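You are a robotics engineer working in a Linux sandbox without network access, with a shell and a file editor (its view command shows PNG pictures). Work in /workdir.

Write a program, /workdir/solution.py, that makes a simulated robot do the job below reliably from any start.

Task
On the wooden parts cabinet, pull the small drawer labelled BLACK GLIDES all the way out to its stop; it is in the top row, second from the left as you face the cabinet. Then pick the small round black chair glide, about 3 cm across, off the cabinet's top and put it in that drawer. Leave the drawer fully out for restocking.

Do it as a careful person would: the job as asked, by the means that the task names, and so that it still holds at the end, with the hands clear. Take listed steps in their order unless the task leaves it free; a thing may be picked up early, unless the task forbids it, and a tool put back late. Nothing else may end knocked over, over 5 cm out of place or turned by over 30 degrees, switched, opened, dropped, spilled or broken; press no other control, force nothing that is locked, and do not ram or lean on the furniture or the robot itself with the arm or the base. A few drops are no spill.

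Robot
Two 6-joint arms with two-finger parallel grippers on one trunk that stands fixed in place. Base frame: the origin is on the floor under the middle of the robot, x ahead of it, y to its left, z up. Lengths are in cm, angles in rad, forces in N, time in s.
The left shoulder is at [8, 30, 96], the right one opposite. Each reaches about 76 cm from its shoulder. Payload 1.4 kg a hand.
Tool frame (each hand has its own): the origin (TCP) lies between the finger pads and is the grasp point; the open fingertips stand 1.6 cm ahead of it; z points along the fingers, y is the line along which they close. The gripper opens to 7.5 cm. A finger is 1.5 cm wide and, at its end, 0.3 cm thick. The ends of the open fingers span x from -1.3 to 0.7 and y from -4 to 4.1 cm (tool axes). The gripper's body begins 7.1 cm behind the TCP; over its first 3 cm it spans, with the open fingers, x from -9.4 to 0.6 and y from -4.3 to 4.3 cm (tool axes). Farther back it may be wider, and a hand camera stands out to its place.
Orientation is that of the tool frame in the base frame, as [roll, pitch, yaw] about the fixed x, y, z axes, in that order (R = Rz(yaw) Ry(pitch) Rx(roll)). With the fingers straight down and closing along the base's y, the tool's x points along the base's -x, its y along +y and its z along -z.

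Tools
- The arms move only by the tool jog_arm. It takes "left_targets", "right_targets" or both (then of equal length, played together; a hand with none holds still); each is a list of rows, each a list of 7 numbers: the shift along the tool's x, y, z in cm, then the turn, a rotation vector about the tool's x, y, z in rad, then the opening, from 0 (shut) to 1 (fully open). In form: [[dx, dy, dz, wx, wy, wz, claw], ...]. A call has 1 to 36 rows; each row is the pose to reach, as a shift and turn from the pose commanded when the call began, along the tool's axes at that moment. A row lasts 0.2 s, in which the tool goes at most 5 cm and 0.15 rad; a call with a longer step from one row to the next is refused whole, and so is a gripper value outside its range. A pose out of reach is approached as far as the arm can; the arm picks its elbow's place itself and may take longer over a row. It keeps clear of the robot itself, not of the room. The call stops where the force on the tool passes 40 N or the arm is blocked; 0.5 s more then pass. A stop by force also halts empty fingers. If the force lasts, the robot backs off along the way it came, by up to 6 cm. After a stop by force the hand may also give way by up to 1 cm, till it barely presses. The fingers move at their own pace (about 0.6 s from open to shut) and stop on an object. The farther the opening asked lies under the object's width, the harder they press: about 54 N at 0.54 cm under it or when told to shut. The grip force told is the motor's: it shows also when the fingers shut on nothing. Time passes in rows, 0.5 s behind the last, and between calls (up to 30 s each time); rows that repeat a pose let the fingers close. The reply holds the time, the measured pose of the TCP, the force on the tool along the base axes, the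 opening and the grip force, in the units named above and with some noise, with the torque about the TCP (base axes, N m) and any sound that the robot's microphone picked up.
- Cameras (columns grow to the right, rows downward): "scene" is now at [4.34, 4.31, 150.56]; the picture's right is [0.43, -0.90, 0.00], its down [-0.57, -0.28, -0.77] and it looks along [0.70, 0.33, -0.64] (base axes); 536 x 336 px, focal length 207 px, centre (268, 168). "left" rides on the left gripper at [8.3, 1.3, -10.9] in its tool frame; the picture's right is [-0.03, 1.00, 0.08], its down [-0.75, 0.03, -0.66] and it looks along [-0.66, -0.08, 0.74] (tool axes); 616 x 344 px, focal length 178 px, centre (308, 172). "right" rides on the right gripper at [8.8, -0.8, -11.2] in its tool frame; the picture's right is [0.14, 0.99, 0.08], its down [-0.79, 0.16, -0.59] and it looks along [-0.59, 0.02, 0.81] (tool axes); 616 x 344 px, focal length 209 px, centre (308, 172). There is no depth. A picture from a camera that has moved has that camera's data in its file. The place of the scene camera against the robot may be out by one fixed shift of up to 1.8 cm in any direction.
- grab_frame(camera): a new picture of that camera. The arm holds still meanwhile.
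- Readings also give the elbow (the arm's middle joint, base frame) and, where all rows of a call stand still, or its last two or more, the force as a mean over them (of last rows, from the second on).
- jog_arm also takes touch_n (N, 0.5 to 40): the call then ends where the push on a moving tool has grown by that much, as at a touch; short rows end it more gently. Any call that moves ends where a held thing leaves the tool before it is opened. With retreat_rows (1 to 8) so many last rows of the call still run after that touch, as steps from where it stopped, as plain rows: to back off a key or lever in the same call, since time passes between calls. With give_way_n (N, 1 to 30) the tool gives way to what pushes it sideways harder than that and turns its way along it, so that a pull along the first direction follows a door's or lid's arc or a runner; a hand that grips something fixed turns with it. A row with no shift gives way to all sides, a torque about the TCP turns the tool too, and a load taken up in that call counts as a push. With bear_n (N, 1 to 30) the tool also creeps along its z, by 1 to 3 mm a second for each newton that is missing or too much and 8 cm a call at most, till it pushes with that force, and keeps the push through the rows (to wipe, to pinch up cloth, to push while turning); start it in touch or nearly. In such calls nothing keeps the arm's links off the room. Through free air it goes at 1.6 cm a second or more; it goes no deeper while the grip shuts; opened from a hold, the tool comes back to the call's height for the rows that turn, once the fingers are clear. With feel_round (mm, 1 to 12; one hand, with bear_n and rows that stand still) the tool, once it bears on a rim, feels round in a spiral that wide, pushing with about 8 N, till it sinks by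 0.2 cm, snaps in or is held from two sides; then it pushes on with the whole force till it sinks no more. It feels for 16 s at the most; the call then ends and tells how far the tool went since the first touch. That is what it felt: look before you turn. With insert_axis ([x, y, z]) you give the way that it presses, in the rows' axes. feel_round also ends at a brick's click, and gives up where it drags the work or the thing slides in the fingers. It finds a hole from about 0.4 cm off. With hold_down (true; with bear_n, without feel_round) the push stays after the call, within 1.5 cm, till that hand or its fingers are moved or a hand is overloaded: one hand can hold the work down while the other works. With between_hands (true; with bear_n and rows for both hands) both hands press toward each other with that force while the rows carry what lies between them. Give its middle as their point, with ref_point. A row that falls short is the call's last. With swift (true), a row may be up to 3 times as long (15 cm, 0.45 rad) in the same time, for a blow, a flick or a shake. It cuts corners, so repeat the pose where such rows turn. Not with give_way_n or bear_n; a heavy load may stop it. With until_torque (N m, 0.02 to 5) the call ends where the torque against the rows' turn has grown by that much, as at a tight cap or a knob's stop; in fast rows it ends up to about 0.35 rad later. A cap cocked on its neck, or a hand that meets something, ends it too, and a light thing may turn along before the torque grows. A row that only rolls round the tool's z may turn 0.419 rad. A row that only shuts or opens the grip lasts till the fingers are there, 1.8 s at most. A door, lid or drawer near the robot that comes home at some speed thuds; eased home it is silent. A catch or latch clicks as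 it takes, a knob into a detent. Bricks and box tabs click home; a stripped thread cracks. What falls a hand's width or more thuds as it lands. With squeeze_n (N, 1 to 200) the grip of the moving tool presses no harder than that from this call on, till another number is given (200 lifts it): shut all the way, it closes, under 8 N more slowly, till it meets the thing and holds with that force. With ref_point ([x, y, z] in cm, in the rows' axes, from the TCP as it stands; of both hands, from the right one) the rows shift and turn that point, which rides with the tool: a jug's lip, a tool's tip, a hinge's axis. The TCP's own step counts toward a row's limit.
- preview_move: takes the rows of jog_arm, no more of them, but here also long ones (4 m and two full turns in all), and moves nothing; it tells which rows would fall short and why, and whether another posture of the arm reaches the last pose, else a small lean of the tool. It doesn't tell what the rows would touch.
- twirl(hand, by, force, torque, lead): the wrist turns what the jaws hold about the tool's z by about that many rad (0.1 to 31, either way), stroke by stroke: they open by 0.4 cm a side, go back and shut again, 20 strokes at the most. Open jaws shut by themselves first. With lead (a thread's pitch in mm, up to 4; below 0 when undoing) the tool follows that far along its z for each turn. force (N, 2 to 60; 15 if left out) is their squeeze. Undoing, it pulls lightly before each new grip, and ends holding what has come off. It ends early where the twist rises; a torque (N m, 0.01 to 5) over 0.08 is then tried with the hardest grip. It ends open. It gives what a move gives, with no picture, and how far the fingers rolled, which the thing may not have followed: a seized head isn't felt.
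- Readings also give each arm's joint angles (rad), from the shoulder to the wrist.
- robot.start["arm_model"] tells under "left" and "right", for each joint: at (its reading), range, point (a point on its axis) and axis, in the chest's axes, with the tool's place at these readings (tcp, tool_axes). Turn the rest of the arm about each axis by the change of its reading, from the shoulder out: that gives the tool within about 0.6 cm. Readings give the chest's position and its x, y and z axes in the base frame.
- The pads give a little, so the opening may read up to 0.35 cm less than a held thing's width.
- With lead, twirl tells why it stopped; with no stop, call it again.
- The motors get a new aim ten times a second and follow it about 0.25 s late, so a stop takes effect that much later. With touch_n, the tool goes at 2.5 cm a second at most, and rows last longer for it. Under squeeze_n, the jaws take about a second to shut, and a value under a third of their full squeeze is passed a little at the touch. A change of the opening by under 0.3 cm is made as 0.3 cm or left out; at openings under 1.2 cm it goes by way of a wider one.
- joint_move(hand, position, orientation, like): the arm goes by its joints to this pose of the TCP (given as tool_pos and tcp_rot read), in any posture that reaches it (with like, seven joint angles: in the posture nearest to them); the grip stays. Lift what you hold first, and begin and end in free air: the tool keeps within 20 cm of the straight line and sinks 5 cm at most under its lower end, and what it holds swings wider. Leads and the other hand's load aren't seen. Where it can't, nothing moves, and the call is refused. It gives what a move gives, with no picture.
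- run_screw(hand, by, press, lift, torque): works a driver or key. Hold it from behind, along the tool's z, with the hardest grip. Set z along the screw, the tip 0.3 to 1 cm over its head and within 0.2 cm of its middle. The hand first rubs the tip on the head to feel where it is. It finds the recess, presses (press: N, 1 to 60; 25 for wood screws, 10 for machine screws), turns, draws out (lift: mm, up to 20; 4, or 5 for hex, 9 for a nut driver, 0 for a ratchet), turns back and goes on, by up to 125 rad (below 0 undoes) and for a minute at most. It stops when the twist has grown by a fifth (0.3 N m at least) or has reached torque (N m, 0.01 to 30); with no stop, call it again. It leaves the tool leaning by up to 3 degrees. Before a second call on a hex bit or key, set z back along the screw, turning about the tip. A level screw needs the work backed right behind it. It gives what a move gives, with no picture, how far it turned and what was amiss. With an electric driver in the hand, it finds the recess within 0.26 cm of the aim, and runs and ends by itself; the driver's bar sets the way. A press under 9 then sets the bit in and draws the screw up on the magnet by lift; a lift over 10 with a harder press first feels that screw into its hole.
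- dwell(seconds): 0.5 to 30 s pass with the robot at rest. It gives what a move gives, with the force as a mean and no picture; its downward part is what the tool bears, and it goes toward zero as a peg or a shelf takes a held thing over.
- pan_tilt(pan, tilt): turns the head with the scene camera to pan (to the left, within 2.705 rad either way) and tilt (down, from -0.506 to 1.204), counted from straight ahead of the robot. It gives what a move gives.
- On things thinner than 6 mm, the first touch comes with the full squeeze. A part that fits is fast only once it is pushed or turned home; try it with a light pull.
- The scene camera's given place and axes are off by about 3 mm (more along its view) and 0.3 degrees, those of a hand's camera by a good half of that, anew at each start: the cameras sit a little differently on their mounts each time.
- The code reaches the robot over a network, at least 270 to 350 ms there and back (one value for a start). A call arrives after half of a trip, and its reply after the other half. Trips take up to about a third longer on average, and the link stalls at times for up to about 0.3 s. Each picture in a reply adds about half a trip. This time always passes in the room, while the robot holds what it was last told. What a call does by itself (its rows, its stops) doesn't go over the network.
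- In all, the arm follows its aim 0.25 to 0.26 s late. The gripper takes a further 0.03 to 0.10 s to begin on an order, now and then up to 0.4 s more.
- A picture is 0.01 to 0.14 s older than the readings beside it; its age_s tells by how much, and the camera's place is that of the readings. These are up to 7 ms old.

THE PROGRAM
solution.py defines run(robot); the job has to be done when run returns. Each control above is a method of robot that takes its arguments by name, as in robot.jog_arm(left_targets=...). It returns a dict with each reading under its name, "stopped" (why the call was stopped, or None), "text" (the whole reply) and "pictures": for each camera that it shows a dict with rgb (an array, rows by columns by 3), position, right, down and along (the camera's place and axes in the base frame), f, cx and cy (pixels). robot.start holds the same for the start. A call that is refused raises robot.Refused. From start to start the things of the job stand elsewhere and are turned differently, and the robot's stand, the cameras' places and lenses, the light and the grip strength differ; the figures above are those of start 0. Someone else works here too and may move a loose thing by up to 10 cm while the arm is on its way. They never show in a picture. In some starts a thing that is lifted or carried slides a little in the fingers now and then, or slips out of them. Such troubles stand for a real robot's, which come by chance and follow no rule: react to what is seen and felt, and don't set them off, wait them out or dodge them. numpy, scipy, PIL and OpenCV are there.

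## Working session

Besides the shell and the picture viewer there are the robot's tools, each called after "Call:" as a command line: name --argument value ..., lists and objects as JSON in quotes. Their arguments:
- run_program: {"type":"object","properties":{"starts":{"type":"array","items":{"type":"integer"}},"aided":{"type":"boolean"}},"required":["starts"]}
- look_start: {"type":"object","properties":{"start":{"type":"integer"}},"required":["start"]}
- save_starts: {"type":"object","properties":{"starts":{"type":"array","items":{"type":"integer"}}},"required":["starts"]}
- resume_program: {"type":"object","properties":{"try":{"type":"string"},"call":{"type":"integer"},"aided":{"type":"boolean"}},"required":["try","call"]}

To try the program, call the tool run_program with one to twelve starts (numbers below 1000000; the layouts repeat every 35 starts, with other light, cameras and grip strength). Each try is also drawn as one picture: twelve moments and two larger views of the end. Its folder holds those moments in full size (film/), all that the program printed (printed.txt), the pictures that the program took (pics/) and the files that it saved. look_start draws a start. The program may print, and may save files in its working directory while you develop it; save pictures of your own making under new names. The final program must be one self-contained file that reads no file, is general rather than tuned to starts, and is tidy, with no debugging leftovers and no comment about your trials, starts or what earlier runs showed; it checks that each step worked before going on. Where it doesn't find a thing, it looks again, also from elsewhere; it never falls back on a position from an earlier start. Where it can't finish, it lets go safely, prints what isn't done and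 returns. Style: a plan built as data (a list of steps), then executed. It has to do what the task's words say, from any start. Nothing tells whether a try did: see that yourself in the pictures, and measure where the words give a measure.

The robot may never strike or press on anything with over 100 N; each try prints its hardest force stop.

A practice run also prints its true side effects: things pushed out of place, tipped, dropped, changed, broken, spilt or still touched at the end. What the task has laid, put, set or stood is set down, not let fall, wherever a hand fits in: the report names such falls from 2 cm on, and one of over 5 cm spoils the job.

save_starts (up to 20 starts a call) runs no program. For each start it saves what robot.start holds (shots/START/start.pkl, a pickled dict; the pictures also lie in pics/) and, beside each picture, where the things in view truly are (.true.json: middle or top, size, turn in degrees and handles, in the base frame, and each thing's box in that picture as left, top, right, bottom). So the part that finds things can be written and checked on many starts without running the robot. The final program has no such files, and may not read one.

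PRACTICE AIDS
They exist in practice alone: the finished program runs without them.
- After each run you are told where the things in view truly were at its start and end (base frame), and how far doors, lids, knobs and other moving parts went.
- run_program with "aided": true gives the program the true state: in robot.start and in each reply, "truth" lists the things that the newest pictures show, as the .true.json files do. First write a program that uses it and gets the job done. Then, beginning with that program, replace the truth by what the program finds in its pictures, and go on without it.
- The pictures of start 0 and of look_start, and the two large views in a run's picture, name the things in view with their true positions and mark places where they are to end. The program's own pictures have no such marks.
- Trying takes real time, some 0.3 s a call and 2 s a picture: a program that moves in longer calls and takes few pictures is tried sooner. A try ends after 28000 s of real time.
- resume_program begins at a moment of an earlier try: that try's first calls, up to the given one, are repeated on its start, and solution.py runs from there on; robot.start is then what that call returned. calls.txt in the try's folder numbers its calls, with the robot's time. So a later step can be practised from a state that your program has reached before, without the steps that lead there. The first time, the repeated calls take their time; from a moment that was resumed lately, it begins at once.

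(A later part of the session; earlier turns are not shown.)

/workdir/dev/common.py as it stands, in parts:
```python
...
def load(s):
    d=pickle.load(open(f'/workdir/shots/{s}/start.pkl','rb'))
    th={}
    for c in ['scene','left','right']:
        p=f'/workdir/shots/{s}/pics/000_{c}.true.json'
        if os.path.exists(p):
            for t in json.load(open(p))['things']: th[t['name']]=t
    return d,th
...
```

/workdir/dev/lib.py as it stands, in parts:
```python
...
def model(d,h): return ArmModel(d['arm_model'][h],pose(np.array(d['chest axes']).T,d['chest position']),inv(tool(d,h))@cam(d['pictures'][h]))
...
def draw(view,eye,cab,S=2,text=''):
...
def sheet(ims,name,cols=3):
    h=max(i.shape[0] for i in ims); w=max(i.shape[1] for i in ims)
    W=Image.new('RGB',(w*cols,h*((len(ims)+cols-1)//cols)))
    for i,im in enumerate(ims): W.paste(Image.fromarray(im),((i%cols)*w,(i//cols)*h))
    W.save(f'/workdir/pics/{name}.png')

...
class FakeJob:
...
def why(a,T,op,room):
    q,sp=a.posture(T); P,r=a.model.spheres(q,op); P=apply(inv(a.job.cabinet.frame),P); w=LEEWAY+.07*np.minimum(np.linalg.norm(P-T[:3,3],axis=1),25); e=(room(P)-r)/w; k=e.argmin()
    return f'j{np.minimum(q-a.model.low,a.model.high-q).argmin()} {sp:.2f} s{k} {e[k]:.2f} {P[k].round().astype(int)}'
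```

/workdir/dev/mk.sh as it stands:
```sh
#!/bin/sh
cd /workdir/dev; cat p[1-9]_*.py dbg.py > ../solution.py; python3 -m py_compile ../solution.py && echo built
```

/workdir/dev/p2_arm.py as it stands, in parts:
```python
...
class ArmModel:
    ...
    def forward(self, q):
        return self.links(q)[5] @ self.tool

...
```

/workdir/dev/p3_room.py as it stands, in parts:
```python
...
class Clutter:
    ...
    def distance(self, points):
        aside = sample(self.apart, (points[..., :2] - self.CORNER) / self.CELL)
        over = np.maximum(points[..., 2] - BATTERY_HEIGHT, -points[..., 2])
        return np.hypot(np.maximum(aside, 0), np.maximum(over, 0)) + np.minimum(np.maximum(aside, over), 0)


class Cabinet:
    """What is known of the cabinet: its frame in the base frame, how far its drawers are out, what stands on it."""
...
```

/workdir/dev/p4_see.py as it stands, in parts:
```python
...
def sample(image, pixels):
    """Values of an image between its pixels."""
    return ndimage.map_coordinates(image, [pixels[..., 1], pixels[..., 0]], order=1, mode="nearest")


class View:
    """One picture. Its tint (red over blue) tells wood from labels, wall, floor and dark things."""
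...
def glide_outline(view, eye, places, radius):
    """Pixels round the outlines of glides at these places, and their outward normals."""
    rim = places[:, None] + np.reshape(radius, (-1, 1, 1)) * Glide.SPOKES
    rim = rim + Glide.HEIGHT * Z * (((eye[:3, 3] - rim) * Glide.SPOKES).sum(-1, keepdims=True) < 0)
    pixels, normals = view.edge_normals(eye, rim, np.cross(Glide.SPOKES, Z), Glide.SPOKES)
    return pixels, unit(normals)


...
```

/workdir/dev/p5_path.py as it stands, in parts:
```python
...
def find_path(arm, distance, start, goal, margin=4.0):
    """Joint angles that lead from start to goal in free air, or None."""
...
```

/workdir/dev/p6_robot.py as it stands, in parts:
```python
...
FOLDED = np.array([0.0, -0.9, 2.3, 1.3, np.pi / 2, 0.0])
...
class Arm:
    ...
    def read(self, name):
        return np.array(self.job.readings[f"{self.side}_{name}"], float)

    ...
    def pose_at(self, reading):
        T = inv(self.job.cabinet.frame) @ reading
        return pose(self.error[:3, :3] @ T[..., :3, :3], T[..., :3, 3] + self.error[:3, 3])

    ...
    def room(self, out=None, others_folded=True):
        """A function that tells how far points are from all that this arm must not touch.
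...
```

```bash
cd /workdir/dev && cat ../runs/009_start8/log.txt; cat > t16.py <<'E'
from lib import *
for s in eval(sys.argv[1]):
    j=FakeJob(s); o=f'{s}'
    for a in j.arms:
        t0=time.time(); room=a.room(others_folded=False); p=find_path(a,room,a.joints,FOLDED)
        o+=f' | {p and len(p)} {time.time()-t0:.1f}'
        if not p or time.time()-t0>3: o+=' '+why(a,a.pose,7.5,room)+' ; '+why(a,a.pose_at(a.model.forward(FOLDED)),7.5,room)
        j.readings[a.side+'_joint angles']=np.insert(FOLDED,2,0)
    print(o,flush=True)
print(a.model.forward(FOLDED).round(1))
E
python3 t16.py "range(35)"
```

```text
   0.0 == find the cabinet find_cabinet
   0.0 scene 0.92
   0.0 scene 0.91
   0.0 scene 0.92
   0.0 scene 0.26
   0.0 scene 0.38
   0.0 scene 0.38
   0.0 == fold the arms clear_hands
   7.9   jog l 13  [-30.54, -35.61, 3.91] F [3.0, -0.0, 3.0] w 7.5 
   7.9 FAILED there is no free way for the right arm
   7.9 == fold the arms clear_hands
   7.9 FAILED there is no free way for the right arm
   7.9 == fold the arms clear_hands
   7.9 FAILED there is no free way for the right arm
0 | 2 0.0 | None 4.6 j3 0.49 s125 1.69 [  4 -68  12] ; j3 0.24 s124 1.52 [ -8 -83  11]
1 | 2 0.0 | None 3.4 j3 0.49 s125 1.62 [ 15 -70  11] ; j3 0.24 s124 1.48 [  3 -86  11]
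2 | 2 0.0 | None 3.4 j3 0.49 s125 1.62 [-12 -58  11] ; j3 0.24 s124 1.57 [-25 -73  11]
3 | 3 0.0 | None 4.2 j3 0.49 s114 -2.28 [27 -5 10] ; j3 0.24 s124 1.52 [ 26 -60  11]
4 | 2 0.0 | None 4.6 j3 0.49 s125 1.72 [  2 -74  13] ; j3 0.24 s124 1.54 [-12 -88  12]
5 | 4 0.3 | 2 0.0
6 | 3 0.0 | None 3.6 j3 0.59 s114 -0.19 [41 -9  9] ; j3 0.24 s124 1.49 [ 35 -53  11]
7 | 3 0.0 | None 4.3 j3 0.49 s114 0.68 [ 30 -10  10] ; j3 0.24 s124 1.53 [ 25 -65  12]
8 | 2 0.0 | None 4.4 j3 0.49 s114 0.48 [ 32 -10  10] ; j3 0.24 s124 1.58 [ 26 -64  12]
9 | 2 0.0 | 2 0.0
10 | 2 0.0 | None 4.4 j3 0.49 s126 1.72 [ -7 -53   9] ; j3 0.24 s124 1.57 [-19 -66  12]
11 | 2 0.0 | None 3.9 j3 0.50 s125 1.63 [ -8 -53  12] ; j3 0.24 s124 1.48 [-22 -66  11]
12 | None 4.4 j3 0.00 s126 1.90 [  5 -63   9] ; j3 0.24 s124 1.53 [ 15 -74  12] | None 3.9 j3 0.01 s67 -4.05 [56  0  7] ; j3 0.24 s124 1.53 [ 60 -35  12]
13 | 2 0.0 | 2 0.0
14 | 2 0.0 | None 4.0 j3 0.49 s125 1.64 [ -8 -46  12] ; j3 0.24 s124 1.49 [-24 -59  11]
15 | 4 0.1 | None 3.6 j3 0.60 s114 0.58 [ 32 -10   9] ; j3 0.24 s124 1.49 [ 36 -56  11]
16 | 3 0.0 | None 3.9 j3 0.60 s114 0.05 [29 -9 10] ; j3 0.24 s124 1.58 [ 32 -55  12]
17 | 3 0.1 | None 3.8 j3 0.60 s114 -1.04 [30 -7 10] ; j3 0.24 s124 1.55 [ 28 -53  12]
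18 | 2 0.0 | None 4.4 j3 0.49 s126 1.72 [ -9 -53   9] ; j3 0.24 s124 1.56 [-21 -66  12]
19 | 3 0.1 | 2 0.0
20 | 4 0.1 | None 3.3 j3 0.49 s125 1.62 [ 27 -67  11] ; j3 0.24 s124 1.48 [ 15 -83  11]
21 | 3 0.0 | None 4.4 j3 0.48 s126 1.72 [  0 -69   9] ; j3 0.24 s124 1.59 [-14 -81  12]
22 | 3 0.0 | None 3.9 j3 0.60 s114 -0.30 [29 -8 10] ; j3 0.24 s124 1.55 [ 34 -54  12]
23 | 2 0.0 | 2 0.0
24 | 4 0.2 | None 4.4 j3 0.50 s126 1.72 [ 25 -60   9] ; j3 0.24 s124 1.54 [ 14 -74  12]
25 | 2 0.0 | None 4.2 j3 0.49 s125 1.71 [ -2 -57  12] ; j3 0.24 s124 1.53 [-15 -72  12]
26 | None 4.3 j3 0.03 s126 1.86 [  1 -63   9] ; j3 0.24 s124 1.51 [ 10 -73  11] | None 3.6 j3 0.01 s67 -4.42 [51  2  6] ; j3 0.24 s124 1.51 [ 55 -34  11]
27 | 3 0.0 | None 3.6 j3 0.60 s126 1.72 [ 33 -45   8] ; j3 0.24 s124 1.48 [ 32 -60  10]
28 | 2 0.0 | None 4.6 j3 0.50 s126 1.72 [ -7 -77   9] ; j3 0.24 s124 1.57 [-20 -88  12]
29 | 2 0.0 | None 4.2 j3 0.49 s125 1.65 [-11 -43  12] ; j3 0.24 s124 1.49 [-23 -59  11]
30 | 2 0.0 | 2 0.0
31 | 2 0.0 | None 4.1 j3 0.49 s114 0.46 [ 18 -10   9] ; j3 0.24 s124 1.50 [ 24 -64  11]
32 | 2 0.0 | None 4.1 j3 0.59 s126 1.72 [ 25 -44  10] ; j3 0.24 s124 1.58 [ 25 -59  12]
33 | 2 0.0 | None 4.4 j3 0.48 s126 1.72 [ -1 -47   9] ; j3 0.24 s124 1.58 [-13 -60  12]
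34 | 2 0.0 | None 4.0 j3 0.59 s114 0.88 [ 22 -11  10] ; j3 0.24 s124 1.54 [ 24 -56  12]
[[ -0.9   0.    0.4  16.7]
 [  0.    1.   -0.  -30. ]
 [ -0.4   0.   -0.9  98.9]
 [  0.    0.    0.    1. ]]
```

```bash
cd /workdir/dev && python3 - <<'E'
s=open('p3_room.py').read()
s=s.replace("""        aside = sample(self.apart, (points[..., :2] - self.CORNER) / self.CELL)
""","""        on_map = np.clip(points[..., :2], self.CORNER, self.cells[-1, -1, :2])
        aside = sample(self.apart, (on_map - self.CORNER) / self.CELL) + np.abs(points[..., :2] - on_map).max(-1)
""")
open('p3_room.py','w').write(s)
E
python3 t16.py "range(35)" | tr '\n' ';'; ./mk.sh
```

```text
0 | 2 0.0 | 2 0.0;1 | 2 0.0 | 2 0.0;2 | 2 0.0 | 2 0.0;3 | 3 0.1 | 3 0.1;4 | 2 0.0 | 2 0.0;5 | 4 0.1 | 2 0.0;6 | 2 0.0 | 2 0.0;7 | 3 0.1 | 2 0.0;8 | 2 0.0 | 2 0.0;9 | 2 0.0 | 2 0.0;10 | 2 0.0 | 2 0.0;11 | 2 0.0 | 2 0.0;12 | 2 0.0 | 3 0.1;13 | 2 0.0 | 2 0.0;14 | 2 0.0 | 2 0.0;15 | 3 0.0 | 2 0.0;16 | 3 0.1 | 2 0.0;17 | 3 0.1 | 3 0.0;18 | 2 0.0 | 2 0.0;19 | 3 0.1 | 2 0.0;20 | 3 0.1 | 2 0.0;21 | 3 0.2 | 2 0.0;22 | 3 0.0 | 3 0.0;23 | 2 0.0 | 2 0.0;24 | 5 0.1 | 2 0.0;25 | 2 0.0 | 2 0.0;26 | 2 0.0 | 3 0.0;27 | 3 0.1 | 2 0.0;28 | 2 0.0 | 2 0.0;29 | 2 0.0 | 2 0.0;30 | 2 0.0 | 2 0.0;31 | 2 0.0 | 2 0.0;32 | 2 0.0 | 2 0.0;33 | 2 0.0 | 2 0.0;34 | 2 0.0 | 2 0.0;[[ -0.9   0.    0.4  16.7]; [  0.    1.   -0.  -30. ]; [ -0.4   0.   -0.9  98.9]; [  0.    0.    0.    1. ]];built
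```

Call:
run_program --starts '[0]'

```text
start 0: the program ran to its end; ended at 170 s after 70 calls; force stops 0; side effects: none; picture: runs/010_start0/film.png
truly, at the start (base frame, cm): black glides drawer middle [74.4, 23.0, 87.4], slid to 0.0 (shut 0.0, open 16.4); felt glide middle [60.8, 37.2, 96.4], turned -119.0 degrees; white glides drawer middle [65.7, 33.9, 87.4], slid to 0.0 (shut 0.0, open 16.4); beech plugs ten drawer middle [65.7, 33.9, 78.9], slid to 0.0 (shut 0.0, open 16.4); beech keys sixty drawer middle [65.7, 33.9, 70.4], slid to 0.0 (shut 0.0, open 16.4); beech shims six drawer middle [65.7, 33.9, 61.9], slid to 0.0 (shut 0.0, open 16.4)
truly, at the end (base frame, cm): black glides drawer middle [61.6, 12.7, 87.4], slid to 16.4 (shut 0.0, open 16.4); felt glide middle [62.9, 37.7, 96.4], turned -94.0 degrees; cab a top [62.4, 13.4, 85.4], turned -51.0 degrees; white glides drawer middle [65.7, 33.9, 87.4], slid to 0.0 (shut 0.0, open 16.4); speaker battery middle [75.2, 22.3, 100.6], turned -45.0 degrees; beech plugs ten drawer middle [65.7, 33.9, 78.9], slid to 0.0 (shut 0.0, open 16.4); beech plugs twelve drawer middle [74.4, 23.0, 78.9], slid to 0.0 (shut 0.0, open 16.4); beech keys sixty drawer middle [65.7, 33.9, 70.4], slid to 0.0 (shut 0.0, open 16.4); speaker battery middle [83.3, 12.2, 100.6], turned -48.0 degrees; brown glides drawer middle [83.2, 12.0, 87.4], slid to 0.0 (shut 0.0, open 16.4); beech keys seventy drawer middle [72.4, 21.3, 70.4], slid to 2.6 (shut 0.0, open 16.4); beech shims six drawer middle [65.7, 33.9, 61.9], slid to 0.0 (shut 0.0, open 16.4); beech plugs fourteen drawer middle [83.2, 12.0, 78.9], slid to 0.0 (shut 0.0, open 16.4)
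truly, parts that move: black glides drawer slides from 0 (shut) to 164 (open) mm: 0 at the start, 0 to 164 on the way, 164 at the end; white glides drawer slides from 0 (shut) to 164 (open) mm: 0 at the start, 0 to 0 on the way, 0 at the end; beech plugs ten drawer slides from 0 (shut) to 164 (open) mm: 0 at the start, 0 to 0 on the way, 0 at the end; beech keys sixty drawer slides from 0 (shut) to 164 (open) mm: 0 at the start, 0 to 0 on the way, 0 at the end; beech shims six drawer slides from 0 (shut) to 164 (open) mm: 0 at the start, 0 to 0 on the way, 0 at the end; beech plugs twelve drawer slides from 0 (shut) to 164 (open) mm: 0 at the start, 0 to 0 on the way, 0 at the end; brown glides drawer slides from 0 (shut) to 164 (open) mm: 0 at the start, 0 to 0 on the way, 0 at the end; beech keys seventy drawer slides from 0 (shut) to 164 (open) mm: 26 at the start, 26 to 26 on the way, 26 at the end
pick the glide up: the left hand was held up 1.7 cm from its aim
pick the glide up: the glide is not in the fingers
pick the glide up: the left hand was held up 2.5 cm from its aim
```

```bash
cd /workdir/dev && cat ../runs/010_start0/log.txt | tr -d ',' | tr -s ' ' | cut -c1-230
```

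```text
 0.0 == find the cabinet find_cabinet
 0.0 scene 0.84
 0.0 scene 0.83
 0.0 scene 0.81
 0.0 scene 0.82
 0.0 scene 0.33
 0.0 scene 0.35
 0.0 == fold the arms clear_hands
 7.8 jog l 13 [-41.47 -27.46 3.13] F [-1.0 2.0 3.0] w 7.5 
 12.1 jog r 17 [5.68 -64.57 3.22] F [0.0 0.0 3.0] w 7.5 
 12.1 == look over the top survey_top
 12.1 CHOOSE bring its camera there [('l' 1.0 -0.59) ('r' 1.0 -0.97)] -> l [-20.7 -3.8 23.5] z[0.16 0.72 -0.68] y[0.52 0.52 0.67]
 19.5 jog l 32 [-21.29 -4.14 22.91] F [-5.0 -3.0 -5.0] w 7.5 
 19.5 LOOK 0 l q 0.94 d [0.31 -1.14 1.43] [2.5 -0.2 -1.4] err [0.3 -1.1 1.4] [2.5 -0.2 -1.4] out 0.0
 19.5 LOOK 1 l q 0.95 d [-0.0 -0.05 0.03] [0.0 -0.0 0.0] err [0.3 -1.2 1.5] [2.6 -0.3 -1.3] out 0.0
 19.5 GLIDE [-19.7 10.66 0.0] 1.24
 19.5 == look at the drawers survey_drawers
 19.5 CHOOSE bring its camera there [('l' 1.0 -0.22) ('r' 1.0 -0.17)] -> l [-2.0 -12.0 -6.1] z[0.07 0.99 -0.15] y[-1.0 0.08 0.04]
 29.4 jog l 35 [-1.55 -11.36 -5.34] F [-1.0 0.0 2.0] w 7.5 
 29.4 LOOK 2 l q 0.96 d [-0.49 -0.43 -0.58] [-0.8 0.5 1.5] err [-0.2 -1.6 0.9] [1.7 0.3 0.1] out 0.0
 29.4 LOOK 3 l q 0.96 d [-0.0 -0.01 -0.01] [0.0 -0.0 0.0] err [-0.2 -1.6 0.9] [1.8 0.3 0.1] out 0.0
 29.4 == pull the drawer out to its stop pull_drawer
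 29.4 CHOOSE nd can get at the knob [('l' 1.17 0.42) ('r' 1.0 0.34) ('l' 1.25 0.2) ('r' 1.36 0.3)] -> l [-0.5 -0.6 -8.1] z[0.27 0.96 -0.11] y[0.37 -0.0 0.93]
 35.1 jog l 3 [-2.05 -11.77 -6.03] F [1.0 1.0 1.0] w 4.0 
 39.9 jog l 19 [-1.82 -5.25 -7.82] F [-4.0 -2.0 4.0] w 4.0 
 39.9 LOOK 4 l q 0.98 d [0.34 -0.43 0.55] [0.2 -0.2 -0.1] err [0.2 -2.1 1.4] [2.0 0.1 0.0] out 0.0
 39.9 LOOK 5 l q 0.98 d [-0.01 -0.01 -0.01] [0.0 -0.0 -0.1] err [0.1 -2.1 1.4] [2.0 0.1 -0.0] out 0.0
 43.6 jog l 6 T [-1.31 -2.88 -7.57] F [-4.0 -2.0 3.0] w 4.0 
 44.9 jog l 2 T [-1.01 -2.95 -8.03] F [0.0 0.0 -1.0] w 4.0 
 46.1 jog l 1 T [-1.12 -2.93 -8.38] F [2.0 2.0 2.0] w 4.0 
 46.1 LOOK 6 l q 0.95 d [0.05 0.15 0.03] [-0.0 0.1 0.0] err [0.2 -1.9 1.4] [1.9 0.2 0.0] out 0.14
 48.7 jog l 5 T [-0.51 -0.94 -7.45] F [-9.0 -4.0 4.0] w 4.0 
 49.9 jog l 2 T [-0.51 -0.75 -8.22] F [-5.0 -3.0 2.0] w 4.0 
 51.6 jog l 3 [-0.28 -0.73 -7.85] F [-2.0 -2.0 1.0] w 2.1 
 55.6 jog l 16 [-0.05 -14.76 -7.71] F [5.0 5.0 -1.0] w 2.1 
 56.8 jog l 2 [-0.05 -15.46 -7.69] F [3.0 5.0 0.0] w 2.1 
 58.0 jog l 2 [-0.05 -16.32 -7.69] F [5.0 5.0 -0.0] w 2.1 
 59.3 jog l 2 [-0.05 -17.0 -7.68] F [5.0 5.0 0.0] w 2.1 
 60.5 jog l 2 [-0.03 -17.5 -7.66] F [4.0 8.0 1.0] w 2.1 
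 61.7 jog l 2 [-0.05 -17.61 -7.65] F [3.0 10.0 2.0] w 2.1 
 63.0 jog l 2 [-0.05 -17.46 -7.66] F [2.0 1.0 0.0] w 2.1 
 64.6 jog l 3 [-0.15 -17.9 -7.89] F [1.0 0.0 1.0] w 4.0 
 66.6 jog l 6 T [-1.07 -20.28 -8.55] F [4.0 0.0 -4.0] w 4.0 
 66.6 LOOK 7 l q 0.98 d [-0.3 0.11 -0.19] [-0.1 -0.3 -0.0] err [-0.1 -1.8 1.3] [1.9 -0.0 -0.0] out 16.41
 66.6 == check drawer_is_out
 66.6 CHOOSE bring its camera there [('l' 1.0 -0.52) ('r' 1.0 -0.63)] -> l [-2.4 -25.8 -3.4] z[0.25 0.78 -0.58] y[0.97 -0.19 0.16]
 71.6 jog l 14 [-2.66 -25.85 -3.43] F [0.0 1.0 -2.0] w 4.0 
 73.2 jog l 3 [-2.65 -25.85 -3.48] F [-0.0 -0.0 -2.0] w 7.5 
 73.2 LOOK 8 l q 0.95 d [0.9 0.03 -0.25] [0.2 -0.7 -1.7] err [0.8 -1.8 1.0] [2.1 -0.8 -1.8] out 16.34
 73.2 LOOK 9 l q 0.94 d [0.02 -0.0 -0.0] [0.0 0.0 0.0] err [0.8 -1.8 1.0] [2.1 -0.8 -1.7] out 16.35
 73.2 == find the glide survey_top
 73.2 CHOOSE bring its camera there [('l' 1.0 -0.52) ('r' 1.0 -1.04)] -> l [-17.9 -6.2 21.6] z[0.1 0.79 -0.61] y[0.56 0.46 0.69]
 81.4 jog l 27 [-17.63 -5.97 21.32] F [-0.0 -0.0 -4.0] w 7.5 
 81.4 LOOK 10 l q 0.97 d [0.01 0.22 0.47] [0.4 0.7 0.4] err [0.8 -1.5 1.5] [2.5 -0.1 -1.3] out 16.22
 81.4 LOOK 11 l q 0.94 d [0.05 -0.01 0.05] [-0.0 0.1 -0.0] err [0.9 -1.6 1.5] [2.5 0.1 -1.3] out 15.8
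 81.4 GLIDE [-19.57 10.62 0.0] 1.25
 81.4 == check glide_is_found
 81.4 == pick the glide up pick_glide
 81.4 CHOOSE d can get at the glide [('l' 1.22 0.19) ('r' -2.15 -10.99)] -> l [-19.9 10.0 2.0] z[0.27 0.53 -0.81] y[-0.89 0.46 0.0]
 81.4 CHOOSE 't fit into the drawer [('l' 1.05 0.01)] -> l [-1.4 -7.1 -7.8] z[0.52 0.16 -0.84] y[-0.01 0.98 0.18]
 81.4 CHOOSE ay leads to the drawer [('l' 1.0 -0.93)] -> l [[-20.0 9.0 5.0] [-11.0 3.0 10.0] [3.0 -12.0 3.0] [-1.0 -8.0 4.0]]
 91.8 jog l 3 [-17.59 -5.78 22.07] F [-1.0 -0.0 -2.0] w 4.61 
 97.7 jog l 24 [-20.89 8.1 8.52] F [3.0 6.0 3.0] w 4.61 
 97.7 LOOK 12 l q 0.82 d [-0.46 0.25 -1.61] [2.4 0.4 0.2] err [0.4 -1.3 -0.1] [4.9 0.5 -1.1] out 15.8
 97.7 LOOK 13 l q 0.79 d [-0.02 -0.02 -0.01] [-0.0 -0.1 0.0] err [0.4 -1.3 -0.1] [4.9 0.4 -1.1] out 15.8
 97.7 GLIDE [-19.86 9.71 0.0] 1.1
 100.6 jog l 6 T [-21.35 8.45 6.99] F [-5.0 -6.0 -4.0] w 4.61 stopped in row 3 (left hand): the force on the tool changed by as much as was asked; the commanded pose now lies on the row's line as far along as th
 102.3 jog l 6 T [-21.24 8.51 6.32] F [-1.0 -2.0 -1.0] w 4.61 stopped in row 4 (left hand): the force on the tool changed by as much as was asked; the commanded pose now lies on the row's line as far along as th
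 103.5 jog l 4 T [-21.33 8.41 6.38] F [-5.0 -9.0 -4.0] w 4.61 stopped in row 2 (left hand): the force on the tool changed by as much as was asked; the commanded pose now lies on the row's line as far along as th
 103.5 FAILED the left hand was held up 1.7 cm from its aim
 103.5 == find the glide survey_top
 103.5 CHOOSE bring its camera there [('l' 1.0 -0.63) ('r' 1.0 -0.8)] -> l [-19.0 -7.1 22.9] z[0.14 0.78 -0.61] y[0.58 0.44 0.69]
 109.8 jog l 26 [-18.95 -6.71 22.74] F [4.0 2.0 4.0] w 4.61 
 111.8 jog l 3 [-19.01 -6.66 22.69] F [1.0 0.0 0.0] w 7.5 
 111.8 LOOK 14 l q 0.91 d [0.08 -0.07 1.56] [-2.3 -0.7 -0.6] err [0.5 -1.4 1.5] [2.6 -0.4 -1.6] out 16.37
 111.8 LOOK 15 l q 0.93 d [0.01 0.01 0.05] [-0.0 0.0 -0.0] err [0.5 -1.4 1.5] [2.6 -0.3 -1.6] out 16.38
 111.8 GLIDE [-19.67 10.61 0.0] 1.25
 111.8 == check glide_is_found
 111.8 == pick the glide up pick_glide
 111.8 CHOOSE d can get at the glide [('l' 1.22 0.19) ('r' -2.15 -10.99)] -> l [-20.0 10.0 2.0] z[0.3 0.52 -0.8] y[-0.87 0.5 0.0]
 111.8 CHOOSE 't fit into the drawer [('l' 1.17 0.13)] -> l [0.6 -7.3 -7.9] z[0.6 0.15 -0.79] y[-0.09 0.99 0.12]
 111.8 CHOOSE ay leads to the drawer [('l' 1.0 -0.77)] -> l [[-20.0 9.0 5.0] [-11.0 6.0 11.0] [-2.0 -7.0 5.0] [1.0 -9.0 4.0]]
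 122.2 jog l 3 [-18.88 -6.74 24.29] F [-0.0 -1.0 -1.0] w 4.61 
 128.1 jog l 25 [-20.98 8.27 8.51] F [3.0 5.0 4.0] w 4.61 
 128.1 LOOK 16 l q 0.83 d [-0.14 0.04 -1.4] [1.5 0.6 0.6] err [0.3 -1.3 0.1] [4.1 0.3 -1.0] out 16.38
 128.1 LOOK 17 l q 0.84 d [0.03 0.0 -0.03] [0.2 0.1 -0.1] err [0.4 -1.3 0.1] [4.3 0.4 -1.1] out 16.38
 128.1 GLIDE [-19.74 9.94 0.0] 1.13
 131.0 jog l 7 T [-21.07 8.25 6.59] F [-2.0 -5.0 -3.0] w 4.61 stopped in row 3 (left hand): the force on the tool changed by as much as was asked; the commanded pose now lies on the row's line as far along as th
 132.9 jog l 5 T [-20.69 8.57 5.64] F [-0.0 -1.0 0.0] w 4.61 
 134.1 jog l 2 T [-20.54 8.57 4.58] F [2.0 2.0 2.0] w 4.61 
 134.1 LOOK 18 l q 0.57 d [0.21 0.04 -0.3] [-0.4 0.5 -0.0] err [0.6 -1.3 -0.2] [3.8 0.9 -1.1] out 16.38
 134.1 GLIDE [-20.0 9.3 0.0] 1.04
 136.7 jog l 6 T [-20.3 8.62 1.91] F [0.0 -0.0 -0.0] w 4.61 stopped in row 5 (left hand): the force on the tool changed by as much as was asked; the commanded pose now lies on the row's line as far along as th
 136.7 LOOK 19 l q 0.81 d [-0.05 0.07 0.22] [0.6 -0.2 -0.1] err [0.5 -1.2 0.0] [4.4 0.7 -1.2] out 16.38
 139.6 jog l 3 [-20.33 8.79 2.02] F [3.0 5.0 0.0] w 0.0 
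 139.6 == check glide_is_held
 139.6 FAILED the glide is not in the fingers
 139.6 == find the glide survey_top
 139.6 CHOOSE bring its camera there [('l' 1.0 -0.66) ('r' 1.0 -0.82)] -> l [-18.0 -6.5 24.0] z[0.25 0.7 -0.66] y[0.77 0.27 0.58]
 146.4 jog l 29 [-17.86 -6.51 23.67] F [2.0 2.0 1.0] w 0.0 
 148.3 jog l 3 [-17.91 -6.52 23.73] F [2.0 2.0 2.0] w 7.47 
 148.3 LOOK 20 l q 0.93 d [0.15 -0.24 1.49] [-1.6 -0.9 -0.1] err [0.7 -1.5 1.5] [2.8 -0.2 -1.3] out 16.04
 148.3 LOOK 21 l q 0.94 d [0.09 -0.0 0.03] [-0.0 0.1 0.1] err [0.8 -1.5 1.5] [2.8 -0.2 -1.2] out 15.79
 148.3 GLIDE [-18.63 12.44 0.0] 1.25
 148.3 == check glide_is_found
 148.3 == pick the glide up pick_glide
 148.3 CHOOSE d can get at the glide [('l' 1.23 0.18) ('r' -2.15 -10.99)] -> l [-18.9 11.8 1.9] z[0.28 0.58 -0.76] y[-0.9 0.43 0.0]
 148.3 CHOOSE 't fit into the drawer [('l' 0.94 -0.1)] -> l [-1.6 -7.3 -7.9] z[0.54 0.15 -0.83] y[-0.09 0.99 0.12]
 148.3 CHOOSE ay leads to the drawer [('l' 1.0 -0.7)] -> l [[-19.0 11.0 5.0] [-15.0 7.0 6.0] [-3.0 -4.0 9.0] [-2.0 -8.0 4.0]]
 158.5 jog l 3 [-17.66 -6.8 25.26] F [3.0 3.0 3.0] w 4.58 
 164.9 jog l 28 [-20.34 9.61 8.54] F [-3.0 -5.0 -3.0] w 4.58 
 164.9 LOOK 22 l q 0.72 d [-0.42 -0.22 -1.23] [1.9 1.2 -0.7] err [0.3 -1.7 0.3] [4.7 1.0 -1.9] out 15.79
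 164.9 LOOK 23 l q 0.76 d [0.01 0.0 -0.04] [0.1 -0.0 0.1] err [0.4 -1.7 0.3] [4.8 1.0 -1.8] out 15.79
 164.9 GLIDE [-18.81 11.69 0.0] 1.15
 167.9 jog l 8 T [-20.55 9.6 6.63] F [-2.0 -5.0 -3.0] w 4.58 stopped in row 3 (left hand): the force on the tool changed by as much as was asked; the commanded pose now lies on the row's line as far along as th
 169.1 jog l 6 T [-20.61 9.54 6.84] F [1.0 0.0 0.0] w 4.58 stopped in row 2 (left hand): the force on the tool changed by as much as was asked; the commanded pose now lies on the row's line as far along as th
 170.3 jog l 7 T [-20.62 9.49 6.96] F [-2.0 -4.0 -3.0] w 4.58 stopped in row 2 (left hand): the force on the tool changed by as much as was asked; the commanded pose now lies on the row's line as far along as th
 170.3 FAILED the left hand was held up 2.5 cm from its aim
```

```bash
cd /workdir/dev && cat >> lib.py <<'E'
def runlog(n):
    f=sorted(glob.glob(f'/workdir/runs/{n}*/log.pkl'))[-1]; return pickle.load(open(f,'rb'))
def logview(l):
    h,w=l['pic']['rgb'].shape[:2]; hid=np.unpackbits(l['hidden'])[:h*w].reshape(h,w)>0
    old=View.cover; View.cover=lambda s,p:hid; v=View(l['pic'],[]); View.cover=old; return v
def show(l,i,S=1,eye=None,out=None):
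    v=logview(l); cab=Cabinet(l['frame']); cab.out=l['out'] if out is None else out; e=l['eye'] if eye is None else eye
    im=draw(v,e,cab,S,f"{i} q{l['q']:.2f}")
    for a,g in l.get('glides',[]):
        if g:
            for p in (glide_outline(v,e,g[0][None],g[1])[0][0]+.5)*S: cv2.circle(im,(int(p[0]),int(p[1])),S//2,(255,255,0),-1)
    return im
E
cat > sh.py <<'E'
from lib import *
st,L=runlog(sys.argv[1]); idx=eval(sys.argv[2]); S=int(sys.argv[3]) if len(sys.argv)>3 else 1
sheet([show(L[i],i,S) for i in idx],'a',1 if S>1 else 2 if len(idx)<=6 else 3)
E
python3 sh.py 010 "range(0,12)"
```

```text
(no output)
```

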